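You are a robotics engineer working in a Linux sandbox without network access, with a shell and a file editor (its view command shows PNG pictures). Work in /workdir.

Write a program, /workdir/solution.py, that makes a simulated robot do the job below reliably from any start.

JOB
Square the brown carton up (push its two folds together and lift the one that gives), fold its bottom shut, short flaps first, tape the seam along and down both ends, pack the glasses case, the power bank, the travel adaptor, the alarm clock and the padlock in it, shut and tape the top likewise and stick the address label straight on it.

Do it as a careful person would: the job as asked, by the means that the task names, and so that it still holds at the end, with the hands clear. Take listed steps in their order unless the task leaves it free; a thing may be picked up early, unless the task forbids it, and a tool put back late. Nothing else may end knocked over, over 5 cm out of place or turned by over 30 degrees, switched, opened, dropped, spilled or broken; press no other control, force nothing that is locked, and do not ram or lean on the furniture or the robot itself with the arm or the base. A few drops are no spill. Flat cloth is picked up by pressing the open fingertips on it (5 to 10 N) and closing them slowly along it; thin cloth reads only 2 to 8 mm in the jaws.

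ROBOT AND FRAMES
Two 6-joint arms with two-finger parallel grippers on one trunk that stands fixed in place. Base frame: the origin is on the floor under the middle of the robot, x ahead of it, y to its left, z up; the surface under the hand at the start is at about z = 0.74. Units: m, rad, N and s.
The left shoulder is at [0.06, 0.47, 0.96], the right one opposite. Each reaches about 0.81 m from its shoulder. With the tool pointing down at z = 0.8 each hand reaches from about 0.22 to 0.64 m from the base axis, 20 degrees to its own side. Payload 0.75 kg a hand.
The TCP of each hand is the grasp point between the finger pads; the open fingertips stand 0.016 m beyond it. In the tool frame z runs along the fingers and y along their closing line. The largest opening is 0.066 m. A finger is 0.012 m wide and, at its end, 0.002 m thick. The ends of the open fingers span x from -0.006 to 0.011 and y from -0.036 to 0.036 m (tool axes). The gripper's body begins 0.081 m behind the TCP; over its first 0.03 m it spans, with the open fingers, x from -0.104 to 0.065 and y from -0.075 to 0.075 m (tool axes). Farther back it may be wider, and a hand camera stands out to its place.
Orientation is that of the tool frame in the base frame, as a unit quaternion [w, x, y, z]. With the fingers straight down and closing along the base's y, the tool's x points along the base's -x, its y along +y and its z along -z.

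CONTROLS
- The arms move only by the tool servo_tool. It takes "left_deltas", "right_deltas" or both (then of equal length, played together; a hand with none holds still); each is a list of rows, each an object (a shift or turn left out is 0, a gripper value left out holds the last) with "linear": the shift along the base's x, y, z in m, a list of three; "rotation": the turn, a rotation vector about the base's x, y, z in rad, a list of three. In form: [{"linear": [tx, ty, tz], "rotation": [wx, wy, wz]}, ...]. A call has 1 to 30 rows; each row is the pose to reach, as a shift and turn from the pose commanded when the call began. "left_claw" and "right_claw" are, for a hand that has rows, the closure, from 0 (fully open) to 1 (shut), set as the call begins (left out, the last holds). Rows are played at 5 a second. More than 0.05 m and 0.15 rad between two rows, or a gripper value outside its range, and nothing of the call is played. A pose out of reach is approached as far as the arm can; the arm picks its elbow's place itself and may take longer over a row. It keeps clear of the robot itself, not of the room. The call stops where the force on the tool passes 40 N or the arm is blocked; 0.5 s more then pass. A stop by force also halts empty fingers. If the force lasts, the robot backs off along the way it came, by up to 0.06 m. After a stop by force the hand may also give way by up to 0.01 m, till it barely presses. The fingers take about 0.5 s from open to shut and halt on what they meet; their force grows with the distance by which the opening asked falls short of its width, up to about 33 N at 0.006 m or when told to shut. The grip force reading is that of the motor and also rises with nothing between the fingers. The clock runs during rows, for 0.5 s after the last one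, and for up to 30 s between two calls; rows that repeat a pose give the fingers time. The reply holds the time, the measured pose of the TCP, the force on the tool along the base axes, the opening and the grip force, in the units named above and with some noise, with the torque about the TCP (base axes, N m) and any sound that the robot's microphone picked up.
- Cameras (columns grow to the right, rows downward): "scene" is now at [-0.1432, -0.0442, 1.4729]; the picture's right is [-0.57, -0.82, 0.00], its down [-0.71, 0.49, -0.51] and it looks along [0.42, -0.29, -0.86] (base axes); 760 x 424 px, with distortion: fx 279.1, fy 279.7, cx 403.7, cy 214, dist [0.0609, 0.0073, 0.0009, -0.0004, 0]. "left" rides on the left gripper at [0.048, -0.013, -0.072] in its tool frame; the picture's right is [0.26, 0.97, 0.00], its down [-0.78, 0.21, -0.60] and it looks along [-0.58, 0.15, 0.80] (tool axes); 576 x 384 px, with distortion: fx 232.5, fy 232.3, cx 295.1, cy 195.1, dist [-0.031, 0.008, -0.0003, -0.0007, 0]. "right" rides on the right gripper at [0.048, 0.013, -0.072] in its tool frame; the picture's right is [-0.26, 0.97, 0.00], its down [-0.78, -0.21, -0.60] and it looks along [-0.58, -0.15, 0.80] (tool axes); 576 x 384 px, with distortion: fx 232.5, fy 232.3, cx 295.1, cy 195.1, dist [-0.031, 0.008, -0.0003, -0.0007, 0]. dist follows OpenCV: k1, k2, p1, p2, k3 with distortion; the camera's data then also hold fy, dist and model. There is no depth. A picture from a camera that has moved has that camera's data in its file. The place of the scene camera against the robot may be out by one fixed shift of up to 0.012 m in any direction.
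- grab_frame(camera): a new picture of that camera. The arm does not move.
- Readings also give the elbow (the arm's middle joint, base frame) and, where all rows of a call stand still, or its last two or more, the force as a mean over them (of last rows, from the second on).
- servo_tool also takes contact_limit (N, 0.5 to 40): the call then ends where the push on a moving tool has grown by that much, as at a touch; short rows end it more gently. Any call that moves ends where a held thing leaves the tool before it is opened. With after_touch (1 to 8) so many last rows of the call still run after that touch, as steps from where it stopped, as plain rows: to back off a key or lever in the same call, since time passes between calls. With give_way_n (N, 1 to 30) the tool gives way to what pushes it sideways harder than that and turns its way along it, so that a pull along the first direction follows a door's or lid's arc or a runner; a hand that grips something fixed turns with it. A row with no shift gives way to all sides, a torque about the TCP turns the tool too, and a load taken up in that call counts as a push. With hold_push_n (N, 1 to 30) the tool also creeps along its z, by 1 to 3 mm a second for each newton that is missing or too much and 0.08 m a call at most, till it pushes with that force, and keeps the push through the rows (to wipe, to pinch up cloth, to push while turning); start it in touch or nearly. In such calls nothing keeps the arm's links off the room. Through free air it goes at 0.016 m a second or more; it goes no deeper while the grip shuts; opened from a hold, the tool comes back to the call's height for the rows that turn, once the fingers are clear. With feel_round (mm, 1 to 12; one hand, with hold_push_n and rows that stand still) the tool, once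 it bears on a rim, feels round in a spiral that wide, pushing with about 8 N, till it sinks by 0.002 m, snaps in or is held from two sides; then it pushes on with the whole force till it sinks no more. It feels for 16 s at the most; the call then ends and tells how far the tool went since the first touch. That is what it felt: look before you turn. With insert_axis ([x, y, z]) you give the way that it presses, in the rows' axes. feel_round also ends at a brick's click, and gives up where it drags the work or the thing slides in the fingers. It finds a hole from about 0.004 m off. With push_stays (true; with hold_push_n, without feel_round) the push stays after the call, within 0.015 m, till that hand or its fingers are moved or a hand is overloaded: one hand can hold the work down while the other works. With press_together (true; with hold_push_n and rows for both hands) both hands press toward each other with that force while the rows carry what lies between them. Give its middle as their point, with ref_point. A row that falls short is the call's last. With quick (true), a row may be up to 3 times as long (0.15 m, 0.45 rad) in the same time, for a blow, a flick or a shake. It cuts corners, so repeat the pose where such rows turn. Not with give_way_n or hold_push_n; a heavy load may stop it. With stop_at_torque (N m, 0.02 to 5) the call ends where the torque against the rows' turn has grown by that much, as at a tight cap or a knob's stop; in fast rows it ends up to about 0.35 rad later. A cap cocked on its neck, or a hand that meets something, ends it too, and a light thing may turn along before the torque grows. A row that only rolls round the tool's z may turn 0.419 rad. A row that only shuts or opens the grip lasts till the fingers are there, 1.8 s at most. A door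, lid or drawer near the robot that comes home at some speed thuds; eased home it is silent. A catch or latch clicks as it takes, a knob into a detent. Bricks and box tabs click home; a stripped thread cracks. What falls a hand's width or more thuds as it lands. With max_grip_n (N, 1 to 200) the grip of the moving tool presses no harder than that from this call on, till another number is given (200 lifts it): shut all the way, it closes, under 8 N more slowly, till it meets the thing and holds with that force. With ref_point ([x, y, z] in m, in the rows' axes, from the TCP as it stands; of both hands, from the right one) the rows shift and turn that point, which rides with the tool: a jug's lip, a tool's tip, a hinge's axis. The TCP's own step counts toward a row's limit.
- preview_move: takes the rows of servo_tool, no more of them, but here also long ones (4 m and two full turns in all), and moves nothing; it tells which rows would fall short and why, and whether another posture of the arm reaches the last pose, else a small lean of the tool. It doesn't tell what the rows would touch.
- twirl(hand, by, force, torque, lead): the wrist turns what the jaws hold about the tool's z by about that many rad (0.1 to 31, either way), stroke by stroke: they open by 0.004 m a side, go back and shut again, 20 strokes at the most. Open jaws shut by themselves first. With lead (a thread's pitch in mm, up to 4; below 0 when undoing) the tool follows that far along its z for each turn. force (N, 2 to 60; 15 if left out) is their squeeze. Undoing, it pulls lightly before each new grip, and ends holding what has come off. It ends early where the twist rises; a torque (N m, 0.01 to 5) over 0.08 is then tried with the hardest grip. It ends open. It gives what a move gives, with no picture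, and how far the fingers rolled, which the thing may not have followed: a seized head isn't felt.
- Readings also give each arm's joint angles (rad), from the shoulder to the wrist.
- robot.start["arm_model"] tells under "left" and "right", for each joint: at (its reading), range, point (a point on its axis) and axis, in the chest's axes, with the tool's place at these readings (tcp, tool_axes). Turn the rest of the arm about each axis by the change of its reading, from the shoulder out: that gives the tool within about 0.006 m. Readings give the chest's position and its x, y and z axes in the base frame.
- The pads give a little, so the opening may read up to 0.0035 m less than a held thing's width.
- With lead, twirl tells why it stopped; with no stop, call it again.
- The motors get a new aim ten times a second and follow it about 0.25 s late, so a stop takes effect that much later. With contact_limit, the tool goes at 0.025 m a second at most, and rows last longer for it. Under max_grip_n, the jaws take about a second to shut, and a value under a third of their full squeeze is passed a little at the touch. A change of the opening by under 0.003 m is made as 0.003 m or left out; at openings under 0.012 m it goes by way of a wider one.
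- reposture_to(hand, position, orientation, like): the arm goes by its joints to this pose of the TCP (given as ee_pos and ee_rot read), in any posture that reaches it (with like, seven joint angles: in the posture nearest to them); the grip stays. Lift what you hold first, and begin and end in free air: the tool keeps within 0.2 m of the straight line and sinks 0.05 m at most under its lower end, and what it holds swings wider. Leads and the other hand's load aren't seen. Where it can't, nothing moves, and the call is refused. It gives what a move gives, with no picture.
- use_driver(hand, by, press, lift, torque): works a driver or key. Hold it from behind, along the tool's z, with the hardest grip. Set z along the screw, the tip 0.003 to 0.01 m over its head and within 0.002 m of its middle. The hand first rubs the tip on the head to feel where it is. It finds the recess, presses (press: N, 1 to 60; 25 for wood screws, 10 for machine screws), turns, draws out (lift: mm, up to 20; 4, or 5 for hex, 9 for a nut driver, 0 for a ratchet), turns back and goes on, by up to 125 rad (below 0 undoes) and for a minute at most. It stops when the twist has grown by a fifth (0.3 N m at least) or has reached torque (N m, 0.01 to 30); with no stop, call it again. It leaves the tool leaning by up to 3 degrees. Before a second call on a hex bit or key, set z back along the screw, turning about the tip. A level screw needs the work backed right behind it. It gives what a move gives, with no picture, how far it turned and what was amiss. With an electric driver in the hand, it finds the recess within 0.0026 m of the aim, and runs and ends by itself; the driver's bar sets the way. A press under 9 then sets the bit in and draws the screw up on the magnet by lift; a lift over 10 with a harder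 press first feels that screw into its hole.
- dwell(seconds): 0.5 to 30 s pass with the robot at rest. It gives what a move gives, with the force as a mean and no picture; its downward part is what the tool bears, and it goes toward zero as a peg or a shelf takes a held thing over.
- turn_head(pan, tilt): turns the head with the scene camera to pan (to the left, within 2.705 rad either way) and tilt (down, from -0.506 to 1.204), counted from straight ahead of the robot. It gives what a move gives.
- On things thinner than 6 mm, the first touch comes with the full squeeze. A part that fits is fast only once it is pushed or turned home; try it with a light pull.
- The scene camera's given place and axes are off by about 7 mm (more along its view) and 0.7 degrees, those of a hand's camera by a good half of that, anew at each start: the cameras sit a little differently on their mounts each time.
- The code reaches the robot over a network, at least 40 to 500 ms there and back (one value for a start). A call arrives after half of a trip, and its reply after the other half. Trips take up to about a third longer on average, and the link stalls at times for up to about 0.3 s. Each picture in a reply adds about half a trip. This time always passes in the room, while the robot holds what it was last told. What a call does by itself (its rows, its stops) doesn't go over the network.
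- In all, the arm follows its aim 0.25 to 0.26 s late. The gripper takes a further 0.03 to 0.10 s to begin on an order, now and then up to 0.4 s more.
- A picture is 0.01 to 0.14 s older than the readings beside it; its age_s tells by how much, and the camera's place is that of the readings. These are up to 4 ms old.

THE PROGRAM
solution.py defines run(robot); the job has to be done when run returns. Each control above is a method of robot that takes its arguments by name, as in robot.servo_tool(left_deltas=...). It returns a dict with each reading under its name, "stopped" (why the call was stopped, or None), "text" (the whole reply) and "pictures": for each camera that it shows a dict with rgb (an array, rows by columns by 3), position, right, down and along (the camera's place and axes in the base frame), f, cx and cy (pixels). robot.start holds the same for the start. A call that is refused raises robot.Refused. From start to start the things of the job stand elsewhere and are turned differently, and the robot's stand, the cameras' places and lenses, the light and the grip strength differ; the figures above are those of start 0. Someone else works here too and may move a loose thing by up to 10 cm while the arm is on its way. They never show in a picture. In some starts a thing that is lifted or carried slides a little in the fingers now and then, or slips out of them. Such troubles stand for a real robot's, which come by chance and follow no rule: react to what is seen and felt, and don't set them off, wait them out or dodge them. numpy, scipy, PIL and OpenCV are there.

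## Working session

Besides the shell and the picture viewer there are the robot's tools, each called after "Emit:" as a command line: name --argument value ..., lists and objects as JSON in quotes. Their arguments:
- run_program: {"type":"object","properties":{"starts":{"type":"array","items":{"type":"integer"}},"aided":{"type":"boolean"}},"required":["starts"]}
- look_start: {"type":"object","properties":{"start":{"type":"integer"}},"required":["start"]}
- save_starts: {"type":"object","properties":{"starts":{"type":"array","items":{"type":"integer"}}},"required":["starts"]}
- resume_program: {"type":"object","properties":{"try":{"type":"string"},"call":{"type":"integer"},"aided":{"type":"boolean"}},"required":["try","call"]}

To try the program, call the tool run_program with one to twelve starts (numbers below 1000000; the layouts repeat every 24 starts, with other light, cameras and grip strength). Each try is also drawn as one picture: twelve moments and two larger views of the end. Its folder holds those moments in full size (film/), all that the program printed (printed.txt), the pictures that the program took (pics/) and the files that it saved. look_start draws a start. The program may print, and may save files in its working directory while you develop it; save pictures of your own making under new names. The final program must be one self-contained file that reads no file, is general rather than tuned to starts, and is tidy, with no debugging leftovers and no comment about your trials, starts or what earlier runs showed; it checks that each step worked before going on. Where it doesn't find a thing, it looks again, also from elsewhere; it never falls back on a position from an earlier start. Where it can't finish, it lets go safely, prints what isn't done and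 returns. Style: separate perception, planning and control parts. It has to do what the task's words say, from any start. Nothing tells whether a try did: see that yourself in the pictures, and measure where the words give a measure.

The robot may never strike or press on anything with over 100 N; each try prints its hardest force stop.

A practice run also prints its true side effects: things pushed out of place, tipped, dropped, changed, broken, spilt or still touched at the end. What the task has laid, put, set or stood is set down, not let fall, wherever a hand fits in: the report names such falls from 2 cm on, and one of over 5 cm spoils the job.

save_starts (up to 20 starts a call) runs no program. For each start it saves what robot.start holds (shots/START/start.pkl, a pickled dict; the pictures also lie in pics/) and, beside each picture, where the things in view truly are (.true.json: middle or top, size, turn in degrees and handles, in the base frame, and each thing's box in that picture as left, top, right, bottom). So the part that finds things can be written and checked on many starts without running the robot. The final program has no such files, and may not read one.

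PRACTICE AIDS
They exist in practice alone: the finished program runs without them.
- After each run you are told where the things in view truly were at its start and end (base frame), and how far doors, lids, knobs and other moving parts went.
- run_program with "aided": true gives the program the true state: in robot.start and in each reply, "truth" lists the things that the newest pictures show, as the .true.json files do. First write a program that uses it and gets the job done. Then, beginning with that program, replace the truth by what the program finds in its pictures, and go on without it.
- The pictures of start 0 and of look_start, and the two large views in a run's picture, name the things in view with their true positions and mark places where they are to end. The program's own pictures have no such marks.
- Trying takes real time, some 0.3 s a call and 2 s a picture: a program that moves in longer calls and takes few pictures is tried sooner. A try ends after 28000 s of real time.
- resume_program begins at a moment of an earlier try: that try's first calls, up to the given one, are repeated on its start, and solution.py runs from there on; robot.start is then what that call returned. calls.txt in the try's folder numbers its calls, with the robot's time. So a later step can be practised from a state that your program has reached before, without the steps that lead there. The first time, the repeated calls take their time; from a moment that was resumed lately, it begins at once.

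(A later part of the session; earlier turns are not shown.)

```bash
cd /workdir; cat src/42_motions.py
```

```text
# ======================================================================== planning: the hands' poses
#
# These poses are given in the carton's frame: x (W) points away from the robot, y (U) to the left along the seam.
# `end` is +1 for the left short side and -1 for the right; `side` is +1 for the far long side and -1 for the near.

END_OF = {'left': 1, 'right': -1}

# the tube's shear, the push that brings its folds together, and the push down on the fold that rises
SQUARING = ((2, 18, 0), (8, 18, 0), (14, 15, 1), (25, 10, 1.5), (45, 6, 2), (60, 6, 4), (75, 6, 7), (90, 4, 4),
            (105, 5, 6), (116, 3, 7))
# the carton's turn about U and the height of its middle, to stand it up and to turn it over
STANDING_UP = ((0, 0.86), (25, 0.905), (50, 0.925), (75, 0.912), (90, 0.897), (90, 0.883))
TURNING_OVER = ((0, 0.897), (20, 0.928), (45, 0.938), (70, 0.932), (100, 0.905), (130, 0.888), (155, 0.865),
                (180, 0.83), (180, 0.805), (180, 0.785))
# The roller's u and height over the top, the gun's tilt, and its push along U and up: at the places where the tape is
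# pressed on, one after the other, and on the ways through the air that lead to the first place of each face.
TAPE_PLACES = np.array([(-0.1405, -0.03, 50, 5, 0), (-0.1405, -0.005, 47, 5, 0.5)]
                       + [(u, 0.012, np.interp(u, (-0.115, -0.09, 0.02, 0.06, 0.115), (3, -6, -12, -18, -34)), 1.2, -4.5)
                          for u in np.clip(np.linspace(-0.118, 0.118, 12), -0.115, 0.115)]
                       + [(0.1405, -0.006, -63, -6.5, 0), (0.1405, -0.025, -63, -6.5, 0)])
TAPE_LEADS = {0: ((-0.16, 0.035, 35, 0, 0), (-0.16, -0.03, 50, 0, 0), (-0.146, -0.03, 50, 0, 0)),
              2: ((-0.145, 0, 40, 0, 1), (-0.141, 0.021, 25, 0, 0), (-0.116, 0.021, 6, 0.5, 0)),
              14: ((0.124, 0.02, -45, 0, 0), (0.148, 0.017, -58, 0, 0), (0.148, -0.006, -63, 0, 0))}
# each item's lane (far or near) and u in the carton, the end that the hand's camera faces, and the hand's tilt
PLACES = {'glasses case': (-1, -0.043, -1, 0), 'power bank': (1, -0.068, -1, 8), 'travel adaptor': (1, 0.012, 1, 0),
          'alarm clock': (-1, 0.066, 1, 9), 'padlock': (1, 0.066, 1, 9)}
# the fingertips' place along the label, their height and their pitch as they lay it down, far end first
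LAYING = ((-0.03, 0.125, 18), (-0.025, 0.08, 18), (-0.032, 0.055, 24), (-0.041, 0.03, 32), (-0.053, 0.006, 42))
LABEL_SPOT = Frame(-0.047, 0.012, -90)         # on the near flap, along the seam
GUN_GRIP = vec(-0.037, -0.017, -0.007)         # where the TCP lies in the gun's frame
GUN_LEAN, GUN_DROOP = 44, 50                   # the hand's lean toward the handle as it takes the gun, and once it hangs


def on_flat_carton(side, u, frame):
    """An open hand pressed on the flat carton; the farther off that lies, the more it leans toward its shoulder."""
    point = vec(-0.015, u, 0.751)
    reach = frame.world(point) - SHOULDER[side]
    return tip_at(point, tool(heading(reach) - frame.yaw, np.interp(norm(reach[:2]), (0.3, 0.45, 0.7), (85, 70, 42))))


def at_low_fold(back=0.0):
    """The left fingertips on the table against the flat carton's left fold."""
    return tip_at(vec(-0.015, 0.1255 + back, TABLE_Z + 0.002), tool(-68, 51, -90))


LEFT_ASIDE = shifted(at_low_fold(0.08), 0.02 * Z)


def at_rising_fold(shear, back=0.0):
    """The right fingers overhanging the fold that rises."""
    point = vec(-0.015, -0.1215 - 0.1965 * cos(shear) - back, 0.737 + 0.1965 * sin(shear))
    return tip_at(point, tool(90, np.interp(shear, (20, 70, 90, 130), (85, 120, 112, 95))), vec(-0.006, 0, 0.016))


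def raising_fold(shear):
    """Past square the left hand's rail holds the wall back, so that the tube's foot slides to the right."""
    return at_rising_fold(shear, 0.12 * np.tan(rad(max(shear - 88, 0))))


def beside_lying(shear, end, gap=0.0):
    """An open hand on a short wall of the lying tube; the right one comes from above unless its wall overhangs."""
    pose = beside_standing(0.885, end, gap) if shear > 85 else standing_up(0, 0.84, end, gap)
    return shifted(pose, -0.125 / np.tan(rad(shear)) * Y)


def standing_up(angle, z, end, gap=0.0):
    """An open hand on a short wall of the tube, which has been turned up by an angle."""
    T = turn(Y, angle)
    return tip_at(z * Z + T @ vec(0, end * (HALF_U + gap), 0.025), T @ tool(-90 * end, 0, 90 * (end > 0)))


def turning_over(angle, z, end, gap=0.0):
    """An open hand on a short wall; it comes from above before the turn and after it."""
    pitch = np.interp(angle, (0, 45, 120, 180), (-22, 0, 0, 25))
    return tip_at(vec(0, end * (HALF_U + BOARD / 2 + gap), z), turn(Y, 180 - angle) @ tool(-90 * end, pitch))


def beside_standing(top, end, gap=0.0, lean=0, w=0.0):
    """An open hand on a short wall of the standing carton. The left one lies level, or comes from above with a lean."""
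    lean = lean if end > 0 else -15
    depth, R = (0.025, turn(Y, lean) @ tool(-90 * end, 46, 180)) if lean else (0.02, tool(-90, 0))
    return tip_at(vec(w, end * (HALF_U + BOARD / 2 + gap), top - depth), R)


def flap_axes(outward, angle):
    """The directions along a flap that is folded in by an angle, and out of its outer face."""
    return cos(angle) * Z - sin(angle) * outward, cos(angle) * outward + sin(angle) * Z


def on_short_flap(end, angle, top, gap=0.0):
    along, out = flap_axes(end * Y, angle)
    point = vec(0, end * HALF_U, top - 1.5 * BOARD) + 0.06 * along + (0.005 + gap) * out
    return tip_at(point, tool(-90 * end, np.interp(angle, (100, 125), (29 if end > 0 else 42, 53))))


def fork(top, height, u=0.0):
    """The open right hand over the gap between the short flaps, with a fingertip for each."""
    return tip_at(vec(-0.005, u, top - BOARD + height), tool(0, 76))


def on_long_flap(side, angle, top, radius, u, gap):
    along, out = flap_axes(side * X, angle)
    return vec(side * HALF_W, u, top - BOARD / 2) + radius * along + gap * out


def pinching(side, angle, top, u=0.103):
    """The left hand's hold on a long flap's left corner."""
    return tip_at(on_long_flap(side, angle, top, 0.08, u, 0), turn(Y, -side * angle) @ tool(-90, 12))


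def pressing_near_flap(angle, top, gap=0.0):
    return tip_at(on_long_flap(-1, angle, top, 0.06, -0.02, 0.005 + gap), tool(0, 60))


def straddling(angle, top, gap=0.0):
    """The open left hand's far finger on the far flap; at 90 degrees it has a finger on each side of the seam."""
    point = on_long_flap(1, angle, top, np.interp(angle, (40, 90), (0.075, 0.066)), 0.052, 0.005 + gap)
    return tip_at(point - 0.0335 * X, tool(-90, 20))


def anchoring(top, gap=0.0):
    """The left hand on the far left corner, out of the gun's way."""
    return tip_at(vec(0.088, 0.112, top + 0.002 + gap), tool(-116, 18))


def holding_way(top, angle=37):
    """All that the left hand does while the seam is taped, from beside the far flap at this angle on."""
    return [shifted(straddling(angle, top, 0.025), 0.06 * Y + 0.02 * Z), straddling(angle, top, 0.025), straddling(angle, top),
            straddling(90, top), anchoring(top, 0.02), anchoring(top)]


def grasping(yaw, pitch, lean, offset, back=0.0):
    """A hold on an item, in the item's frame; the jaws close across its length if yaw is 0 or 180."""
    R = turn(Z, yaw) @ turn(X, lean) @ tool(0, pitch)
    point, _ = tip_at((TABLE_Z + 0.003 + 0.02 * abs(sin(lean))) * Z, R, vec(0.0037, 0, 0.016 * sin(pitch)))
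    return point * (0, 0, 1) - (0.0037 * R[:, 0]) * (1, 1, 0) + offset * X - back * R[:, 2], R


def behind_item(name, way, head, pitch, gap):
    """The shut fingers near the table, a gap from the side of an item that is to be pushed this way in its frame."""
    block = item_block(name, BASE)
    point = block.centre * (1, 1, 0) - way * (abs(way @ block.half) + gap) + (TABLE_Z + 0.007) * Z
    return tip_at(point, tool(head, pitch))


def on_item(name, head, pitch):
    """The shut fingers on the middle of an item's top."""
    return tip_at((TABLE_Z + ITEMS[name].height) * Z, tool(head, pitch))


def stowing(name):
    """The right hand's way from over the open carton down to an item's place; it leans to keep off the flaps."""
    lane, u, end, tilt = PLACES[name]
    R = turn(Y, -15 * lane) @ turn(X, tilt * end) @ tool(-90 * end, 90)
    entry = vec(0.024 * lane, end * (0.02 + 0.09 * sin(tilt)), FLOOR)
    point = vec(0.046 * lane, u, FLOOR + 0.028 + ITEMS[name].length / 4 * sin(tilt)) - 0.0037 * R[:, 0]
    return [(entry + 0.245 * Z, R), (entry + 0.08 * Z, R), (point + 0.045 * Z, R), (point, R)]


def gun_in_hand(lean):
    """The hand's axes in the gun's frame."""
    return tool(0, 90 - lean, 180)


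def at_gun(lean=GUN_LEAN, back=0.0):
    """The hold on the gun that lies on the table, in its frame."""
    R = gun_in_hand(lean)
    return GUN_GRIP + GUN_Z * Z + back * unit(1.5 * Z - R[:, 2]), R


def on_handle(rest, x, yaw, pitch, lean, back=0.0):
    """A hold on the handle of the gun that rests this way, at x along it."""
    return shifted(grasping(yaw, pitch, lean, 0, back), GUN_RESTS[rest][0] @ (x, HANDLE_Y, 0) * (1, 1, 0) + 0.005 * Z)


def hanging_length(x):
    return ROLLER[0] + ROLLER_RADIUS - x


def laying_gun(x, across):
    """The way that lays the gun on its side when it hangs from x on its handle, with the jaws' line `across` in its axes.

    The head comes down first and the handle turns between the pads. If that leaves it on edge, it is rolled over.
    """
    length, R = hanging_length(x), tool(0, 55, 180 * (across[1] < across[2]))
    way = [(vec(x + (length + 0.02) * (1 - cos(angle)), HANDLE_Y, 0.764 + length * sin(angle)), R)
           for angle in (85, 70, 55, 38, 20, 0)]
    return way + [(way[-1][0] + 0.015 * Z, turn(X, -50) @ R)] * int(abs(across[2]) > abs(across[1]))


def from_above(pose):
    return [shifted(pose, 0.05 * Z), pose]


def taping(u, height, tilt, top, lean=GUN_DROOP):
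    """The pose that puts the gun's roller over the seam's line."""
    ahead = sin(tilt) * Y - cos(tilt) * Z
    gun = np.column_stack([ahead, np.cross(-X, ahead), -X])
    return vec(0, u, top + height) + gun @ (GUN_GRIP - ROLLER), gun @ gun_in_hand(lean)


def taping_way(top):
    return [taping(*step[:3], top) for number, place in enumerate(TAPE_PLACES) for step in (*TAPE_LEADS.get(number, ()), place)]


def tape_lead(number):
    """The steps that bring the roller from high over the seam to a place where a strip begins."""
    u, _, tilt, _, _ = TAPE_PLACES[number]
    face = max(first for first in TAPE_LEADS if first <= number)
    over = np.clip(u, -0.11, 0.11), 0.05, np.clip(tilt, -30, 15), 0, 0
    return [over, *([(u, 0.021, tilt, 0, 0)] if face == 2 else TAPE_LEADS[face])]


def tape_cut(number):
    """The steps that tip the blade into the tape and draw the gun away, after the last place of a strip."""
    u, height, tilt, _, _ = TAPE_PLACES[number]
    out, tilt = (0.175 * np.sign(u) if height < 0 else u), np.clip(tilt, -30, 35)
    return [(out, height + 0.02 * (height > 0), tilt, 0, 0), (out, 0.06, tilt, 0, 0), (np.clip(u, -0.1, 0), 0.1, 0, 0, 0)]


def on_label(skew, w, z, pitch, back=0.0):
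    """The left hand's pinch on the label's near end, in the label's frame, with the fingers askew by an angle."""
    R = turn(Y, pitch) @ tool(skew, 0, -90)
    return tip_at(vec(w + 0.006 * sin(skew), -0.04 * sin(skew), z) - back * turn(Z, skew) @ X, R)


def peeling(skew):
    """The way to the label's end that stands over the feeder, and up with it."""
    return [on_label(skew, -0.047, LABEL_Z + z, 18, back) for z, back in ((0.03, 0.045), (0.003, 0.035), (0, 0), (0.13, 0))]


def laying(skew):
    return LABEL_SPOT.poses(on_label(skew, w, LOW_TOP + z, pitch) for w, z, pitch in LAYING)


def leaving_label(skew):
    return [shifted(laying(skew)[-1], vec(0, back, up)) for back, up in ((0.03, 0), (0.045, 0.003), (0.07, 0.03))]


def dabbing(point, gap=0.0):
    """The shut right fingers on a point of the shut top."""
    return tip_at(vec(*point[:2], LOW_TOP + 0.002 + gap), tool(15, 62))


def label_balls(skew):
    """A ball that fills the label as it hangs from the pinch, in the tool frame."""
    p, R = on_label(skew, 0, 0, 18)
    return np.r_[(vec(0.04, 0, -0.045) - p) @ R, 0.055][None]


def hanging_balls(x):
    """Balls that fill the gun as it hangs along the fingers from x on its handle, in the tool frame."""
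    return np.array([(0, 0, along - x, radius) for along, radius in ((-0.06, 0.025), (0.04, 0.08), (0.11, 0.05))])


def gun_balls():
    """Balls that fill the held gun, in the tool frame."""
    balls = np.array([(0.04, 0.011, 0, 0.053), (0.105, -0.03, 0, 0.028), (0.135, -0.04, 0, 0.02), (-0.02, -0.017, 0, 0.022),
                      (-0.06, -0.017, 0, 0.02), (-0.1, -0.017, 0, 0.02), (-0.135, -0.017, 0, 0.02)])
    return np.c_[(balls[:, :3] - GUN_GRIP) @ gun_in_hand(GUN_DROOP), balls[:, 3]]
```

```bash
cd /workdir; cat src/44_sites.py src/46_moving_items.py
```

```text
# ======================================================================== planning: where the carton is worked on

class Stage:
    """What one stage of the work needs: the hands' motions, and room and table for the carton, in its frame."""

    def __init__(self, motions, body, feet):
        self.motions = [(side, *stacked(filled_in(poses, 0.04, 0.16))) for side, poses in motions]
        self.body, self.feet = body, np.array([(w, u, TABLE_Z) for w, u in feet]).reshape(-1, 3)

    def __add__(self, other):
        both = Stage([], np.r_[self.body, other.body], np.r_[self.feet, other.feet][:, :2])
        both.motions = self.motions + other.motions
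        return both

    def rate(self, sites, table, blocks, floor=-0.5):
        """For sites (x, y, yaw), how well the stage can be done there: 1 is amply, 0 barely."""
        R, origin = about(2, rad(sites[:, 2])), np.c_[sites[:, :2], np.zeros(len(sites))]
        feet = origin[:, None] + self.feet @ R.swapaxes(1, 2)
        score = on_table(table, feet).min(1) / 0.02
        live = score > floor
        body = origin[live, None] + self.body @ R[live].swapaxes(1, 2)
        score[live] = np.minimum(score[live], np.min([block.distance(body).min(1) for block in blocks], 0) / 0.02)
        for clear in (False, True):
            for side, p, axes in self.motions:
                live = score > floor
                room, paths = best_postures(side, origin[live, None] + p @ R[live].swapaxes(1, 2), R[live, None] @ axes)
                rating = clearance(side, paths, hand_balls(), blocks).min(1) / 0.015 if clear else room / 0.15
                score[live] = np.minimum(score[live], rating)
        return score

    def swept(self, site):
        """Balls (x, y, z, radius) that the carton and the arms pass through at a site."""
        balls = [np.c_[site.world(self.body), np.full(len(self.body), 0.015)]]
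        for side, p, axes in self.motions:
            centres, radii = arm_balls(side, best_postures(side, site.world(p), site.R @ axes)[1], hand_balls())
            balls.append(np.c_[centres.reshape(-1, 3), np.tile(radii, len(centres))])
        return np.concatenate(balls)


def on_table(table, points):
    """How far points lie within the table's edges."""
    return -Block(BASE, table[:2], table[2:4], (0, 2)).distance(points)


def slab(w, u, z, step=0.03):
    """Points that fill a level rectangle."""
    ws, us = (np.linspace(low, high, int((high - low) / step) + 2) for low, high in (w, u))
    return np.array([(a, b, z) for a in ws for b in us])


FOOTPRINT = slab((-0.102, 0.102), (-0.129, 0.129), TABLE_Z + 0.01)
FLAT_PRINT = slab((-0.148, 0.148), (-0.32, 0.13), TABLE_Z + 0.01)
TUBE_HULL = np.r_[tuple(slab((-0.148, 0.148), (-0.129, 0.129), z) for z in (-0.102, 0, 0.102))]
HALF_SHUT_HULL = np.r_[tuple(slab((-0.102, 0.102), (-0.129, 0.129), z) for z in (-0.157, -0.06, 0.04))]
STANDING_FEET = ((-0.06, -0.12), (-0.06, 0.12))


def sliding_stage(hold):
    return Stage([(side, [hold(end, gap) for gap in (0.035, 0)]) for side, end in END_OF.items()], FOOTPRINT, ())


def squaring_stage():
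    rising = [at_rising_fold(2, 0.02)] + [raising_fold(shear) for shear, _, _ in SQUARING] + [at_rising_fold(140, 0.06)]
    motions = [('left', [shifted(at_low_fold(0.02), 0.04 * Z), at_low_fold(), LEFT_ASIDE]), ('right', rising)]
    motions += [(side, [shifted(standing_up(*step, end), -0.06 * Y) for step in ((0, 0.84),) + STANDING_UP[:2]])
                for side, end in END_OF.items()]
    return Stage(motions, FLAT_PRINT, ((-0.06, -0.32), (-0.06, 0.14)))


def standing_up_stage():
    return Stage([(side, [standing_up(*step, end) for step in STANDING_UP] + [standing_up(*STANDING_UP[-1], end, 0.03)])
                  for side, end in END_OF.items()], FOOTPRINT, STANDING_FEET)


def closing_stage(top):
    motions = [(side, [on_short_flap(end, 0, top, 0.03)] + [on_short_flap(end, angle, top) for angle in (0, 60, most)])
               for side, end, most in (('left', 1, 100), ('right', -1, 118))]
    motions += [('left', [pinching(side, 0, top, 0.15)] + [pinching(side, angle, top) for angle in (0, 40, 78)])
                for side in (1, -1)]
    motions += [('right', [fork(top, 0.1), fork(top, 0)])]
    return Stage(motions, FOOTPRINT, ((-0.07, -0.11), (-0.07, 0.11))) + sliding_stage(partial(beside_standing, top))


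def taping_stage(top):
    motions = [('right', taping_way(top) + [taping(0.165, -0.037, -35, top)]), ('left', holding_way(top)),
               ('right', [pressing_near_flap(40, top, 0.04), pressing_near_flap(90, top)])]
    feet = ((-0.09, 0), (-0.03, 0.06)) if top == HIGH_TOP else ((-0.05, -0.02), (-0.04, 0.06))
    return Stage(motions, FOOTPRINT, feet) + sliding_stage(partial(beside_standing, top))


def gun_stage():
    body = slab((-0.15, 0.16), (-0.06, 0.06), GUN_Z)
    return Stage([('right', [at_gun(back=0.08), at_gun(), at_gun(GUN_DROOP)])], body, body[:, :2])


def turning_stage():
    return Stage([(side, [turning_over(*TURNING_OVER[0], end, 0.03)] + [turning_over(*step, end) for step in TURNING_OVER])
                  for side, end in END_OF.items()], FOOTPRINT, STANDING_FEET)


def packing_stage():
    return Stage([('right', stowing(name)) for name in ITEMS], FOOTPRINT, STANDING_FEET)


class LabellingStage(Stage):
    """The left hand comes to the label as far askew as it needs to, and the carton has to keep out of its way."""

    def __init__(self, label):
        options = {skew: best_postures('left', *stacked(filled_in(label.poses(peeling(skew))))) for skew in range(0, -45, -5)}
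        self.skew = max(options, key=lambda skew: min(options[skew][0], 0.2) + skew / 400)
        self.at_feeder = arm_balls('left', options[self.skew][1], hand_balls(MAX_OPENING / 2))
        dabs = [dabbing(LABEL_SPOT.at(w, u, 0), gap) for w, u, gap in ((0.06, 0.03, 0.05), (0.06, 0.03, 0), (-0.06, -0.03, 0))]
        super().__init__([('left', laying(self.skew) + leaving_label(self.skew)), ('right', dabs)], FOOTPRINT, STANDING_FEET)
        self.motions += sliding_stage(partial(beside_standing, LOW_TOP, lean=-15)).motions

    def rate(self, sites, table, blocks, floor=-0.5):
        score, (centres, radii) = super().rate(sites, table, blocks, floor), self.at_feeder
        for number in np.flatnonzero(score > floor):
            carton = Block(Frame(*sites[number]), (-0.102, 0.102), (-0.129, 0.129), (0, LOW_TOP))
            score[number] = min(score[number], (carton.distance(centres) - radii).min() / 0.003)
        return score


SITES = np.stack(np.meshgrid(np.arange(0.3, 0.58, 0.01), np.arange(-0.42, -0.05, 0.015), np.arange(-10, 55, 4)), -1)


def choose_site(stage, table, blocks, near):
    """The best site for a stage, also if the carton is a little off it; among ample ones, the nearest to a frame."""
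    sites = SITES.reshape(-1, 3)
    for floor in (0.3, -0.5, -9):
        score = np.maximum(stage.rate(sites, table, blocks, floor), floor).reshape(SITES.shape[:-1])
        if score.max() > floor + 0.5:
            break
    merit = np.minimum(score, 1) + np.minimum(minimum_filter(score, 3), 0.7)
    return Frame(*sites[np.argmax(merit.ravel() - 2 * norm((sites - near.numbers) * (1, 1, 0.003), axis=1))])


def plan_sites(table, blocks, flat, label):
    """For each stage of the work, the stage and a site that is near to the neighbouring stage's."""
    right_of_middle = Frame(0.42, -0.27, 25)
    plan = {}
    for name, stage, near in (('tape bottom', taping_stage(HIGH_TOP), right_of_middle),
                              ('shut bottom', closing_stage(HIGH_TOP), 'tape bottom'),
                              ('stand up', standing_up_stage(), 'shut bottom'), ('square', squaring_stage(), flat),
                              ('turn over', turning_stage(), 'tape bottom'),
                              ('pack', turning_stage() + packing_stage(), Frame(0.42, -0.3, 12)),
                              ('tape top', taping_stage(LOW_TOP), right_of_middle),
                              ('shut top', closing_stage(LOW_TOP), 'tape top'), ('label', LabellingStage(label), 'tape top')):
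        plan[name] = stage, choose_site(stage, table, blocks, plan[near][1] if near in plan else near)
    return plan


def frames_between(a, b, count):
    ends = np.array([a.numbers, (b.x, b.y, a.yaw + wrap(b.yaw - a.yaw))])
    return [Frame(*values) for values in np.linspace(*ends, count)]


def plan_slide(start, goal, body, table, blocks):
    """Frames along which a carton with these body points slides past the blocks."""
    halfway = frames_between(start, goal, 3)[1]

    def way(bend):
        middle = Frame(*(halfway.numbers + bend))
        return frames_between(start, middle, 4) + frames_between(middle, goal, 4)[1:]

    def merit(bend):
        points = np.array([frame.world(body) for frame in way(bend)[1:]])
        room = min(min(block.distance(points).min() for block in blocks), halfway.x + bend[0] - table[0] - 0.05)
        return min(room, 0.02) - 0.05 * norm(bend * (1, 1, 0.003))

    swing = wrap(goal.yaw - start.yaw) / 2
    return way(max(np.array(list(product((0, -0.025, -0.05), (0, -0.03, 0.03), (0, -swing, swing)))), key=merit))


def rate_motion(side, poses, blocks):
    """How well an arm reaches along poses, and how clear it keeps of the blocks: 1 is amply, 0 barely."""
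    room, path = best_postures(side, *stacked(filled_in(poses, 0.04, 0.16)))
    return vec(room / 0.15, clearance(side, path, hand_balls(), blocks).min() / 0.015)


def rate_slide(hold, frames, blocks):
    """How well the arms take the carton through frames with a hold(end, gap): 1 is amply, 0 barely."""
    ways = {side: [frames[0].pose(hold(end, 0.035)), *(frame.pose(hold(end, 0)) for frame in frames),
                   frames[-1].pose(hold(end, 0.035))] for side, end in END_OF.items()}
    ratings = [min(1, *rate_motion(side, way, blocks) / 0.6) for side, way in ways.items()]
    return 0.8 * min(ratings) + 0.2 * max(ratings)


def plan_shift(top, start, goal, table, blocks):
    """The frame to slide the standing carton to next on its way to a goal, and the hold for that.

    Only the level left hand grips well enough to draw it along W; the carton is turned back if that hand has no room.
    """
    def best(first, last, backs, leans):
        holds = [partial(beside_standing, top, lean=lean, w=w) for w in (0, 0.045, -0.045) for lean in leans]
        slides = {back: plan_slide(first, last.moved(yaw=-back), FOOTPRINT, table, blocks) for back in backs}
        return max(((rate_slide(hold, frames, blocks) - 0.03 * back, frames[-1], hold)
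                    for back, frames in slides.items() for hold in holds), key=lambda option: option[0])

    if abs(start.local(goal.origin)[0]) > 0.015:
        direct, turned = (best(first, goal, (0, 8, 16), [0]) for first in (start, start.moved(yaw=-14)))
        if direct[0] > min(turned[0] - 0.3, 0.2):
            return direct[1:]
        goal = start.moved(yaw=-14)
    return best(start, goal, [0], (0, 15, -15))[1:]


def plan_turn(start, goal, steps, hold, body, blocks):
    """How to turn the carton through steps (angle, height) on its way between two frames, clear of the blocks.

    body(angle) gives its points about the hands' axis. Gives a rating, the frames and the steps.
    """
    angles, heights = np.transpose(steps)
    progress = (angles - angles[0]) / (angles[-1] - angles[0])
    bulge = np.minimum(1.5 * np.sin(np.pi * progress), 1)
    straight = start.numbers + np.outer(progress, frames_between(start, goal, 2)[1].numbers - start.numbers)

    def way(back, aside, lift):
        frames = [Frame(*numbers).moved(-back * part, -aside * part) for numbers, part in zip(straight, bulge)]
        lifted = np.c_[angles, heights + lift * bulge]
        marks = np.c_[[frame.numbers for frame in frames], lifted]
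        marks = np.linspace(marks[:-1], marks[1:], 3, axis=1).reshape(-1, 5)[1:-1]
        points = np.array([Frame(*mark[:3]).world(body(mark[3]) + mark[4] * Z) for mark in marks])
        ratings = [1, min(block.distance(points).min() for block in blocks) / 0.02]
        for side, end in END_OF.items():
            poses = [frame.pose(hold(*step, end)) for frame, step in zip(frames, lifted)]
            ratings += list(rate_motion(side, poses, blocks) + (0, 0.3))
        return min(ratings) + 0.2 * np.minimum(ratings, 1).mean() - 2 * norm((back, aside, lift)), frames, lifted

    return max((way(*bend) for bend in product((0, 0.02, 0.04, 0.06), (0, 0.03, -0.03), (0, 0.02, 0.04))),
               key=lambda result: result[0])


def plan_flat_slide(start, goal, table, blocks):
    """The legs of the flat carton's way, each as its frames and the hands' poses on it.

    One hand cannot turn the carton. It presses in the middle, and only brings it to where both hands reach it.
    """
    askew = Frame(goal.x, goal.y, start.yaw)
    both = {side: on_flat_carton(side, u, frames_between(askew, goal, 3)[1]) for side, u in zip(SIDES, (0.095, -0.17))}
    stage = Stage([(side, [shifted(pose, 0.04 * Z), pose]) for side, pose in both.items()], FLAT_PRINT, ((-0.05, -0.097),))
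    shifts = np.array(list(product(np.arange(-0.05, 0.09, 0.01), np.arange(-0.06, 0.07, 0.01), [0])))
    merit = np.minimum(stage.rate(askew.numbers + shifts, table, blocks, -9), 1.2) - 5 * norm(shifts, axis=1)
    middle = Frame(*(askew.numbers + shifts[np.argmax(merit)]))
    direct, first, second = (plan_slide(a, b, FLAT_PRINT, table, blocks) for a, b in ((start, goal), (start, middle), (middle, goal)))
    if start.gap(middle)[0] < 0.02 or all(best_postures('left', *stacked([frame.pose(shifted(both['left'], rise * Z)) for frame in direct]))[0] > 0.05
                                          for rise in (0, 0.04)):
        return [(direct, both)]
    return [(first, {'right': on_flat_carton('right', -0.03, first[3])}), (second, both)]


# ======================================================================== planning: moving items about

SPOTS = np.array(list(product(np.arange(0.24, 0.63, 0.02), np.arange(-0.98, 0.46, 0.02), range(0, 360, 30))))
Carry = namedtuple('Carry', 'merit side hold spot')
Push = namedtuple('Push', 'merit side poses downward')


def holds(name, for_packing=False):
    """The ways to hold an item, as (yaw, pitch, lean, offset from its middle), the plainest first."""
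    oblong = ITEMS[name].length > 1.5 * ITEMS[name].width
    yaws = (0, 180) if oblong or name == 'padlock' else (0, 90, 180, 270)
    if for_packing:
        return [(yaw, 90, 0, 0) for yaw in yaws if name != 'padlock' or yaw == 180]
    offsets = (0, 0.3 * ITEMS[name].length, -0.3 * ITEMS[name].length) if oblong else (0,)
    leans = (0, -12, 12, -22, 22) if ITEMS[name].height > 0.03 else (0, -12, 12)
    return sorted(product(yaws, (90, 75, 60, 45, 105, 120), leans, offsets), key=awkwardness)


def plain_holds(name):
    return [hold for hold in holds(name) if hold[1] in (90, 60) and not any(hold[2:])]


def awkwardness(hold):
    return abs(hold[1] - 90) / 200 + (hold[2] / 25) ** 2 + abs(hold[3]) * 10


def holding_stage(side, name, hold):
    block = item_block(name, BASE)
    body = slab(*np.c_[block.centre - block.half, block.centre + block.half][:2], TABLE_Z + 0.01, 0.05)
    return Stage([(side, [grasping(*hold, 0.07), grasping(*hold)])], body, body[:, :2])


def rate_holds(side, name, options, spots, table, blocks):
    """For each spot, the rating of the best of these holds."""
    return np.max([holding_stage(side, name, hold).rate(spots, table, blocks, 0) for hold in options], 0)


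def rate_hold_here(side, name, hold, frame, fixed, loose):
    """How well an item can be taken where it lies; the fingers may brush the loose things beside it."""
    p, R = stacked(frame.poses([grasping(*hold, 0.07), grasping(*hold, 0.03), grasping(*hold)]))
    room, path = best_postures(side, p, R)
    brush = clearance(side, path, hand_balls(ITEMS[name].width + 0.01), loose + fixed).min()
    return min(room / 0.15, clearance(side, path, hand_balls(), fixed).min() / 0.005, 1) + min(brush, 0.003) / 0.015 - 0.2


def ease_of_taking(name, frame, fixed, loose):
    """How easily either hand can take an item where it lies; below 0 it hardly can."""
    return max(rate_hold_here(side, name, hold, frame, fixed, loose) - awkwardness(hold) for side in SIDES for hold in holds(name))


def out_of_the_way(name, spots, swept):
    """Which spots keep an item clear of the balls that the work sweeps through."""
    item = ITEMS[name]
    low = swept[swept[:, 2] - swept[:, 3] < TABLE_Z + item.height + 0.015]
    body = holding_stage('left', name, holds(name)[0]).body
    points = np.c_[spots[:, :2], np.zeros(len(spots))][:, None] + body @ about(2, rad(spots[:, 2])).swapaxes(1, 2)
    touched = [KDTree(low[low[:, 3] == radius, :2]).query(points[..., :2], distance_upper_bound=radius + 0.015)[0] < np.inf
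               for radius in np.unique(low[:, 3])]
    return ~np.any(touched, (0, 2))


def plan_carry(name, frame, worth, table, fixed, loose):
    """The best way to bring an item to one of SPOTS, whose worth is given for each hand; None if there is none."""
    best = Carry(0, None, None, None)
    for side, values in worth.items():
        spots, values = SPOTS[values > 0], values[values > 0]
        here = [(rate_hold_here(side, name, hold, frame, fixed, loose), hold) for hold in holds(name)]
        here = sorted((entry for entry in here if entry[0] > -0.3), key=lambda entry: awkwardness(entry[1]) - entry[0])
        for rating, hold in here[:10] if len(spots) else ():
            there = holding_stage(side, name, hold).rate(spots, table, fixed + loose, 0.3)
            way = norm(spots[:, :2] - frame.numbers[:2], axis=1) + np.abs(wrap(spots[:, 2] - frame.yaw)) / 1000
            merit = np.where(there > 0.3, values + rating + np.minimum(there, 1) - awkwardness(hold) - way, 0)
            if merit.max() > best.merit:
                best = Carry(merit.max(), side, hold, Frame(*spots[merit.argmax()]))
    return best if best.side else None


def plan_move(name, frame, wanted, usable, table, fixed, loose, by_stages):
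    """A carry to a usable spot that is wanted or, by stages, to one from which the other hand can go on; or None."""
    carry = plan_carry(name, frame, dict.fromkeys(SIDES, wanted * usable), table, fixed, loose)
    if carry or not by_stages:
        return carry
    worth = {side: 3.0 * usable * (rate_holds(other, name, plain_holds(name), SPOTS, table, fixed + loose) > 0.7)
             for side, other in (SIDES, SIDES[::-1])}
    return plan_carry(name, frame, worth, table, fixed, loose)


def plan_push(name, frame, table, fixed, loose, least):
    """A way to slide an item, from behind or by pressing on it, to where it can be taken with more than the least ease."""
    options, body = [], holding_stage('left', name, holds(name)[0]).body
    for way, distance in product((X, -X, Y, -Y), (0.04, 0.07, 0.11)):
        points = frame.world(body + np.linspace(0, distance, 6)[:, None, None] * way)
        gaps = np.min([block.distance(points).min(1) for block in fixed + loose], 0)
        if gaps.min() < min(gaps[0], 0.008) - 0.004 or on_table(table, points).min() < 0.02:
            continue
        ease = ease_of_taking(name, frame.moved(*distance * way[:2]), fixed, loose)
        hands = product(SIDES, (90, 70, 58, 48, 38, 30), (0, -25, 25), (None, 0.018, 0.026, 0.035)) if ease > least else ()
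        for side, pitch, swing, gap in hands:
            head = heading(frame.origin - SHOULDER[side]) + swing - frame.yaw
            start = behind_item(name, way, head, pitch, gap) if gap else on_item(name, head, pitch)
            poses = frame.poses([shifted(start, 0.04 * Z), start, shifted(start, (distance + (gap or 0.005) - 0.005) * way)])
            room, path = best_postures(side, *stacked(filled_in(poses)))
            free = clearance(side, path, hand_balls(0), fixed + loose).min()
            if gap:
                free = min(free, clearance(side, path[:3], hand_balls(0), [item_block(name, frame)]).min())
            if room > -0.1 and free > 0.003:
                merit = ease - distance + 4 * min(room, 0.05) + 30 * min(free, 0.012) - 0.2 * (not gap)
                options.append(Push(merit, side, poses, 0 if gap else 8))
    return max(options, key=lambda option: option.merit, default=None)


def plan_pickup(frame, rest, blocks):
    """Where along its handle the fallen gun is taken, and the right hand's way there and up until the gun hangs."""
    def hold_option(x, *hold):
        way = frame.poses(on_handle(rest, x, *hold, back) for back in (0.07, 0.035, 0))
        return min(1, *rate_motion('right', way, blocks + [gun_blocks(frame, rest)['gun']])) - awkwardness((*hold, 0)) / 2, x, way

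    def with_lift(rating, x, way):
        (start, _), share = way[-1], np.linspace(0, 1, 11)[1:, None]
        ends = level_grid((0.26, 0.58), (-0.9, -0.05), TABLE_Z + hanging_length(x) + 0.04, 0.04).reshape(-1, 1, 1, 3)
        bends = 0.09 * np.array([ZERO, X, -X, Y, -Y])[:, None]
        p = (start + share * (ends - start) + 4 * share * (1 - share) * bends).reshape(-1, len(share), 3)
        _, R = stacked(between(way[-1], (start, tool(heading(way[-1][1][:, 1]) - 90, 90)), share[:, 0]))
        before = stacked(way)
        room, paths = best_postures('right', np.concatenate([np.tile(before[0], (len(p), 1, 1)), p], 1), np.r_[before[1], R])
        dragged = np.min([block.distance(p * (1, 1, 0) + GUN_Z * Z) for block in blocks], 0)
        merit = (np.minimum(np.minimum(room / 0.15, clearance('right', paths, hand_balls(), blocks).min(1) / 0.015), 1)
                 + np.minimum(dragged, 0.09)[:, 1:].mean(1) / 0.03 + np.minimum(dragged[:, -1] - 0.09, 0) / 0.03
                 - norm(np.diff(p, axis=1), axis=-1).sum(1))
        return rating + merit.max(), x, way + list(zip(p[merit.argmax()], R))

    options = [hold_option(*hold) for hold in product((-0.125, -0.09), (0, 180), (90, 70, 50, 110, 130), (0, -14, 14, -28, 28))]
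    options = sorted((option for option in options if option[0] > -1), key=lambda option: -option[0])[:8]
    if not options:
        raise Trouble('the tape gun lies out of reach')
    return max((with_lift(*option) for option in options), key=lambda option: option[0])[1:]


def plan_gun_spot(way, home, table, blocks):
    """A frame, near the gun's own, in which it can be laid down by this way and then be taken as usual."""
    stage = gun_stage() + Stage([('right', way)], np.zeros((0, 3)), ())
    spots = np.array([home.numbers, *product(np.arange(0.36, 0.68, 0.02), np.arange(-0.9, -0.35, 0.03), range(-60, 61, 15))])
    merit = np.minimum(stage.rate(spots, table, blocks, -9), 1) - norm((spots - home.numbers) * (1, 1, 0.002), axis=1)
    return Frame(*spots[merit.argmax()])


def plan_swing(now, goal, gap, table):
    """Two postures between which the upright right hand turns the gun to a goal's heading, low and far from the edge."""
    _, R = stacked([forward('right', now), goal])
    across = R[..., 1] * (1, 1, 0) / norm(R[:, :2, 1], axis=1, keepdims=True)
    if across[0] @ across[1] > cos(50):
        return []
    points = level_grid((0.3, 0.61), (-0.88, -0.45), (TABLE_Z + 0.205), 0.025).reshape(-1, 1, 3)
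    pairs = inverse('right', points, np.stack([np.cross(Z, across), across, [-Z, -Z]], -1))
    ends = np.where(pairs[..., 0, 4:5] > 0, pairs[..., 0, :], pairs[..., 1, :])
    free, middle = gap(np.linspace(ends[:, 0], ends[:, 1], 15)).min(0), (table[0] + 0.23, -0.66)
    merit = np.minimum(np.minimum(joint_room(ends) / 0.1, free / 0.02), 1) - norm(points[:, 0, :2] - middle, axis=1)
    return ends[merit.argmax()] if merit.max() > 0 else []


# ======================================================================== planning: where to look from

JOINT_WEIGHTS = vec(1, 2, 2, 1, 1, 0.4)


def viewing_postures(view, target, facing, distances, blocks, slant=57):
    """Postures in which the hand camera that took this view sees a point of a surface that faces this way."""
    p0, R0 = forward(view.side, view.reading)
    eye, ray = R0.T @ (view.told[0] - p0), R0.T @ view.told[1] @ unit(vec(0, -0.15, 1))
    limits = np.c_[(-180, 5, -180, distances[0]), (180, 100, 180, distances[1])]
    head, pitch, roll, distance = np.random.default_rng(1).uniform(*limits.T, (6000, 4)).T
    R = about(2, rad(head)) @ about(1, rad(90 + pitch)) @ about(2, rad(roll))
    p = target - (R @ ray) * distance[:, None] - R @ eye
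    keep = (p[:, 2] > 0.89) & (p[:, 2] < 1.1) & (p[:, 0] > 0.25) & (R @ ray @ facing < -cos(slant))
    keep &= in_sight(target, p + R @ eye, [block for block in blocks if block.distance(target) > 0.03])
    q = inverse(view.side, p[keep], R[keep]).reshape(-1, 6)
    q = q[(slack(q[:, None]) > 0.2) & (clearance(view.side, q, hand_balls(), blocks) > 0.04)]
    if not len(q):
        raise Trouble(f'the {view.side} camera gets no good view')
    return q[np.argsort(norm((q - view.reading) * JOINT_WEIGHTS, axis=1))]


def calibration_postures(view, target, blocks, count=7):
    """A tour of postures, as different as may be, from which a hand camera sees a point on the table."""
    q = viewing_postures(view, target, Z, (0.2, 0.42), blocks)
    chosen = [0]
    while len(chosen) < count:
        chosen.append(norm((q[:, None] - q[chosen]) * JOINT_WEIGHTS, axis=-1).min(1).argmax())
    tour = [view.reading]
    while chosen:
        tour.append(q[chosen.pop(np.abs(q[chosen] - tour[-1]).sum(1).argmin())])
    return tour[1:]
```

```bash
cd /workdir; cat src/50_control.py src/55_bench.py
```

```text
# ======================================================================== control

ROW_TIME = 0.2
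FORCE_STEP = 2.5                       # most that a push changes from row to row
AWAY = vec(-0.9, -0.8, 2.15, 0, 1.45, 0)


class Stopped(Trouble):
    """A move ended early: the arm met something, or what it held left the fingers."""


class FellShort(Stopped):
    """An arm did not get to a pose from the posture that it was in."""


class Arm:
    """One arm's state. Poses and postures here are true ones, not readings."""

    def __init__(self, side):
        self.side = side
        self.offsets = np.zeros(6)     # true joint angles minus their readings
        self.mount = np.zeros(6)       # turn and shift of the hand camera on its mount
        self.push, self.pushing = ZERO, ZERO       # the force wanted, and how far it is built up
        self.push_point = FINGERTIP
        self.load = None               # mass, and its place in the tool frame
        self.held = np.zeros((0, 4))   # balls that fill what the hand holds
        self.taken = None              # the name of that thing, and a frame on the table and a way of poses to put it there
        self.direction = np.zeros(6)   # the way that each joint last moved

    def read(self, reply):
        self.reading = np.delete(reply[self.side + '_joint angles'], 2)
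        self.read_position = vec(*reply[self.side + '_ee_pos'])
        self.opening = reply[self.side + '_opening']

    @property
    def pose(self):
        p, R = forward(self.side, self.reading + self.offsets)
        return p + self.read_position - forward(self.side, self.reading)[0], R

    @property
    def aim(self):
        return forward(self.side, self.posture)

    @property
    def balls(self):
        return np.r_[hand_balls(self.opening), self.held]

    def command_for(self, q):
        """The joint command at which the soft joints settle on q, with the load and the push."""
        weight = own_weight(self.side, q)
        p, R = forward(self.side, q)
        loads = [(p + R @ self.push_point, self.pushing, 6)]
        if self.load:
            loads.append((p + R @ self.load[1], 9.81 * self.load[0] * Z, 6))
        friction = 0.00085 * vec(2, 5 + 1.3 * abs(weight[1]), 3 + 1.3 * abs(weight[2]), 3, 3, 3)
        return q - self.offsets - SAG * weight + GIVE * joint_torques(self.side, q, loads) + friction * self.direction

    def step_to(self, q):
        """Advance by one row; gives the posture to command."""
        self.direction = np.clip(self.direction + (q - self.posture) / 0.003, -1, 1)
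        change = self.push - self.pushing
        self.pushing = self.pushing + change * min(1, FORCE_STEP / (norm(change) + 1e-9))
        self.posture = q
        return self.command_for(q)

    def recalibrate(self, offsets, mount):
        self.posture = self.posture + offsets - self.offsets
        self.offsets, self.mount = offsets, mount

    def empty(self):
        self.held, self.taken, self.load, self.push_point = self.held[:0], None, None, FINGERTIP

    def settle(self):
        """Take the present place for the aim, as after a stop."""
        self.push, self.pushing, self.direction = ZERO, ZERO, np.zeros(6)
        self.posture = self.reading + self.offsets
        self.commanded = self.command_for(self.posture)


class Rig:
    """Moves the two arms and takes pictures."""

    def __init__(self, robot):
        self.robot = robot
        self.arms = {side: Arm(side) for side in SIDES}
        self.left, self.right = self.arms['left'], self.arms['right']
        self.blocks = {'table': Block(BASE, (0, 2), (-2, 2), (0, TABLE_Z))}
        self.scene_error = np.zeros(6)
        self.sounds = []
        for arm in self.arms.values():
            arm.read(robot.start)
            arm.settle()

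    def call(self, control, **arguments):
        try:
            reply = getattr(self.robot, control)(**arguments)
        except self.robot.Refused as refusal:
            raise Trouble(f'{control} was refused: {refusal}') from refusal
        if 'left_ee_pos' in reply:
            for arm in self.arms.values():
                arm.read(reply)
        for line in reply['text'].splitlines():
            if line.startswith('heard:'):
                self.sounds += line[len('heard:'):].replace(',', ' ').split()
        return reply

    def heard(self, sound):
        """How often this was heard since the last time of asking for it."""
        count = self.sounds.count(sound)
        self.sounds = [other for other in self.sounds if other != sound]
        return count

    def look(self, camera='scene'):
        picture = self.call('grab_frame', camera=camera)['pictures'][camera]
        if camera == 'scene':
            return View(picture).correct(self.scene_error)
        arm = self.arms[camera]
        return View(picture, arm).correct(arm.mount, arm.offsets)

    def wait(self, seconds):
        self.call('dwell', seconds=seconds)

    def reposture(self, side, q):
        """Go by the joints; this also makes the commanded pose known exactly."""
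        arm = self.arms[side]
        p, R = forward(side, arm.command_for(q))
        x, y, z, w = Rotation.from_matrix(R).as_quat()
        reply = self.call('reposture_to', hand=side, position=p.tolist(), orientation=[w, x, y, z],
                          like=np.insert(arm.command_for(q), 2, 0).tolist())
        arm.posture, arm.commanded = q, arm.command_for(q)
        if reply['stopped']:
            arm.settle()
            raise Stopped(reply['stopped'])

    def play(self, paths, claws=None, **options):
        """Play one posture a row for each side in paths, and more rows while a push builds up."""
        arms = [self.arms[side] for side in paths]
        ramp = max(norm(arm.push - arm.pushing) for arm in arms) / FORCE_STEP
        rows = [np.array([arm.commanded for arm in arms])]
        for i in range(max(int(np.ceil(ramp - 1e-6)), *map(len, paths.values()))):
            row = np.array([arm.step_to(path[min(i, len(path) - 1)]) for arm, path in zip(arms, paths.values())])
            length = max(separation(forward(side, a), forward(side, b), 0.045, 0.135) for side, a, b in zip(paths, rows[-1], row))
            rows += list(np.linspace(rows[-1], row, int(max(length, np.abs(row - rows[-1]).max() / 0.25)) + 2)[1:])
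        for first in range(1, len(rows), 30):
            arguments = {side + '_claw': float(closure) for side, closure in (claws or {}).items()}
            for arm, postures in zip(arms, np.swapaxes(rows[first:first + 30], 0, 1)):
                p0, R0 = forward(arm.side, arm.commanded)
                arguments[arm.side + '_deltas'] = [{'linear': (p - p0).tolist(), 'rotation': rotvec_of(R @ R0.T).tolist()}
                                                   for p, R in zip(*forward(arm.side, postures))]
                arm.commanded = postures[-1]
            reply = self.call('servo_tool', **arguments, **options)
            if reply['stopped'] or 'out of reach' in reply['text']:
                for arm in arms:
                    arm.settle()
                raise Stopped(reply['stopped']) if reply['stopped'] else FellShort('an arm fell short')

    def move(self, speed=0.15, turn_speed=0.55, claws=None, contact_limit=None, **goals):
        """Straight moves of one hand or both together, each through a pose or a list of poses."""
        ways = {side: [self.arms[side].aim] + (goal if isinstance(goal, list) else [goal])
                for side, goal in goals.items()}
        legs = max(map(len, ways.values())) - 1
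        ways = {side: way + way[-1:] * (legs + 1 - len(way)) for side, way in ways.items()}
        times = np.cumsum([0] + [1e-4 + max(separation(*way[i:i + 2], speed, turn_speed) for way in ways.values())
                                 for i in range(legs)])
        rows = np.linspace(0, times[-1], int(times[-1] / ROW_TIME) + 2)[1:]
        progress = np.minimum(np.interp(rows, times, np.arange(legs + 1)), legs - 1e-9)
        paths = {}
        for side, way in ways.items():
            poses = [between(way[int(s)], way[int(s) + 1], [s % 1])[0] for s in progress]
            start = self.arms[side].posture
            path = steadied(np.r_[[start], follow(inverse(side, *stacked(poses)), start)])
            if joint_room(path[1:]) < -0.4 or largest_step(path) > 2:
                raise Trouble(f'the {side} arm cannot follow a move')
            paths[side] = path[1:]
        self.play(paths, claws, **({'contact_limit': contact_limit} if contact_limit else {}))

    def hold(self, rows=1, claws=None, sides=SIDES, **options):
        """Stand still for some rows, while a push changes or the jaws move."""
        self.play({side: [self.arms[side].posture] * rows for side in sides}, claws, **options)

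    def grip(self, side, closure, rows=4, **options):
        self.hold(rows, {side: closure}, [side], **options)

    def press(self, rows=1, claws=None, **pushes):
        """Stand still while the hands come to push with these forces."""
        for side, push in pushes.items():
            self.arms[side].push = push
        self.hold(rows, claws, list(pushes))

    def back_off(self, side):
        """Draw the fingers back and up, as far as the arm and the robot's body allow."""
        arm = self.arms[side]
        p, R = arm.aim
        for way in (0.04 * Z - 0.04 * R[:, 2], 0.02 * Z - 0.03 * R[:, 2], 0.04 * Z):
            path = follow(inverse(side, *stacked(filled_in([(p, R), (p + way, R)], 0.01))), arm.posture)
            gaps = clearance(side, path, arm.balls, ROBOT_BODY)
            if slack(path) > -0.1 and gaps.min() > min(0, gaps[0] - 0.001):
                return self.move(0.08, **{side: (p + way, R)})

    def gap(self, side):
        """A function from postures to their clearance in the room as it is now."""
        other = self.arms[SIDES[side == 'left']]
        blocks = ROBOT_BODY + list(self.blocks.values())
        balls = arm_balls(other.side, other.posture, other.balls)
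        return lambda q: clearance(side, q, self.arms[side].balls, blocks, balls)

    def travel(self, side, goal, then=(), claw=None, margin=0.025):
        """Go round everything to a posture, or to a pose in the posture that suits the poses after it."""
        arm = self.arms[side]
        if claw is not None:
            arm.opening = (1 - claw) * MAX_OPENING
        if isinstance(goal, tuple):
            room, path = best_postures(side, *stacked(filled_in([goal, *then])), arm.posture)
            if room < -0.15:
                raise Trouble(f'the {side} arm does not reach')
            goal = path[0]
        blocks = ROBOT_BODY + [block for name, block in self.blocks.items() if name != 'carton']
        if clearance(side, goal, arm.balls, blocks) < -0.008:
            raise Trouble(f'there is no room for the {side} hand')
        for _ in range(3):
            route = plan_route(side, arm.posture, goal, self.gap(side), margin)
            with suppress(FellShort):
                self.play({side: paced(side, route, 0.6 if arm.load else 1)}, None if claw is None else {side: claw})
                if np.abs(arm.reading + arm.offsets - goal).max() < 0.4:
                    return
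                arm.settle()
            if separation(arm.pose, forward(side, goal), 0.05, 0.3) < 1:
                break
        self.reposture(side, goal)


# ======================================================================== what is known of the bench

class Bench:
    """Keeps track of the table and the things on it from pictures, and tells the rig what is in its way."""

    def __init__(self, rig):
        self.rig = rig
        self.tints = {}                # how each camera renders the table top
        self.table = None
        self.overview = None           # the scene camera's latest picture
        self.places = {}               # the frames of the carton, the gun, the label and the items on the table
        self.gun_rest = 'side'

    def look(self, camera='scene'):
        view = self.rig.look(camera)
        if camera not in self.tints:
            self.tints[camera] = table_colour([view])
        view.table_colour = self.tints[camera]
        if camera == 'scene':
            self.overview = view
        return view

    def note(self, name, frame, solids=None):
        """Record where a thing is; None if it has left the table. The carton's size comes from its solids."""
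        if name == 'carton':
            blocks = {name: block_round(frame, frame.local(np.concatenate(solids)))}
        else:
            shape = {'gun': partial(gun_blocks, rest=self.gun_rest), 'label': lambda f: {'feeder': feeder_block(f)}}
            blocks = shape.get(name, lambda f: {name: item_block(name, f)})(frame or BASE)
        self.places[name] = frame
        self.rig.blocks.update(blocks)
        if frame is None:
            for key in blocks:
                del self.rig.blocks[key]

    def blocks(self, *without):
        return ROBOT_BODY + [block for name, block in self.rig.blocks.items() if name not in ('table', *without)]

    def fixed_blocks(self):
        return self.blocks('carton', *ITEMS)

    def loose_blocks(self, without):
        return [block for name, block in self.rig.blocks.items() if name in ITEMS and name != without]

    def area(self, near=None, reach=0.14):
        """The part of the table that is searched: all in front of the card, or what lies round a frame."""
        whole = vec(self.table[0] + 0.005, 0.78, self.table[2] + 0.01, self.table[3] - 0.005)
        if near is None:
            return whole
        return np.clip(vec(near.x - reach, near.x + reach, near.y - reach, near.y + reach), whole[[0, 0, 2, 2]], whole[[1, 1, 3, 3]])

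    def find(self, name, view, near=None):
        if name == 'carton':
            return find_flat_carton(view, self.table, near)
        if name == 'gun':
            return find_gun(view, self.area(near, 0.3))
        if name == 'label':
            return find_label(view, LABEL_Z, self.area(near, 0.2))
        cover = [block for key, block in self.rig.blocks.items() if key in ('feeder', 'card') and view.side is None]
        return find_item(view, name, self.area(near, 0.11 + ITEMS[name].length / 2), cover)

    def refind(self, name, view):
        """Look for a thing, first round its last place. That was seen from closer by, so it stands if it is near."""
        last = self.places[name]
        if name == 'gun':
            frame, self.gun_rest = find_fallen_gun(view, self.area())
            return frame
        frame = self.find(name, view, last) or self.find(name, view)
        return last if frame and last and name in ITEMS and frame.gap(last)[0] < 0.025 else frame

    def in_view(self, *blocks):
        """Which of SPOTS the scene camera sees, past the robot, the feeder, the carton and these blocks."""
        view, blocks = self.overview, [self.rig.blocks['feeder'], self.rig.blocks['carton'], *blocks]
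        points = SPOTS * (1, 1, 0) + (TABLE_Z + 0.015) * Z + 0.025 * np.array([X, -X, Y, -Y])[:, None]
        return (in_sight(view.position, points, blocks) & ~view.shows(is_dark, points)).all(0)

    def survey(self, view):
        """Note everything in a picture of the bench as it is set out; gives the names of what it does not show."""
        for name in ('carton', 'gun', 'label', *ITEMS):
            frame = self.find(name, view)
            if frame:
                self.note(name, frame, lying_carton(frame, 2))
            if frame and name == 'label':
                self.rig.blocks['card'] = find_card(view, self.table, frame) or self.rig.blocks['card']
        return [name for name in ('carton', 'gun', 'label', *ITEMS) if name not in self.places]

    def calibrate(self, scene, hands):
        """Correct the arms and cameras by these pictures; whether the result agrees with them."""
        for side, views in hands.items():
            self.tints[side] = table_colour(views)
            for view in views:
                view.table_colour = self.tints[side]
        things = {name: (self.places[name], item_solid(name)[None], ITEM_LOOKS[name][0], is_dark) for name in ITEMS}
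        things['label'] = self.places['label'], label_solid(LABEL_Z)[None], is_label, is_purple
        things['carton'] = self.places['carton'], np.array(lying_carton(BASE, 2)), is_board, is_dark
        calibration = Calibration(scene, hands, self.table, things)
        if calibration.solve() < 0.65:
            return False
        self.table, self.rig.scene_error = calibration.values['table'], calibration.values['scene']
        for side in hands:
            self.rig.arms[side].recalibrate(calibration.values[side, 'offsets'], calibration.values[side, 'mount'])
        return True

    def fit_carton(self, shape, guesses, spread):
        """Fit shape(frame, *rest) from each guess (x, y, yaw, *rest), note the best fit and give its rest."""
        def solids(values):
            return shape(Frame(*values[:3]), *values[3:])

        def best_of(starts):
            fits = [fit([view], solids, start, spread, is_board, (16, 10, 6, 3, 2)) for start in starts]
            return max(fits, key=lambda result: coverage(view, solids(result[0])) + 200 * result[1])

        view = self.look()
        values, share = best_of(guesses)
        if share < 0.5:
            likeliest = sorted(guesses, key=lambda guess: -coverage(view, solids(guess)))[:4]
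            values, share = best_of([values] + [slid_over(view, solids, guess) for guess in likeliest])
        if share < 0.25:
            raise Trouble('the carton is not to be made out')
        self.note('carton', Frame(*values[:3]), solids(values))
        return values[3:]
```

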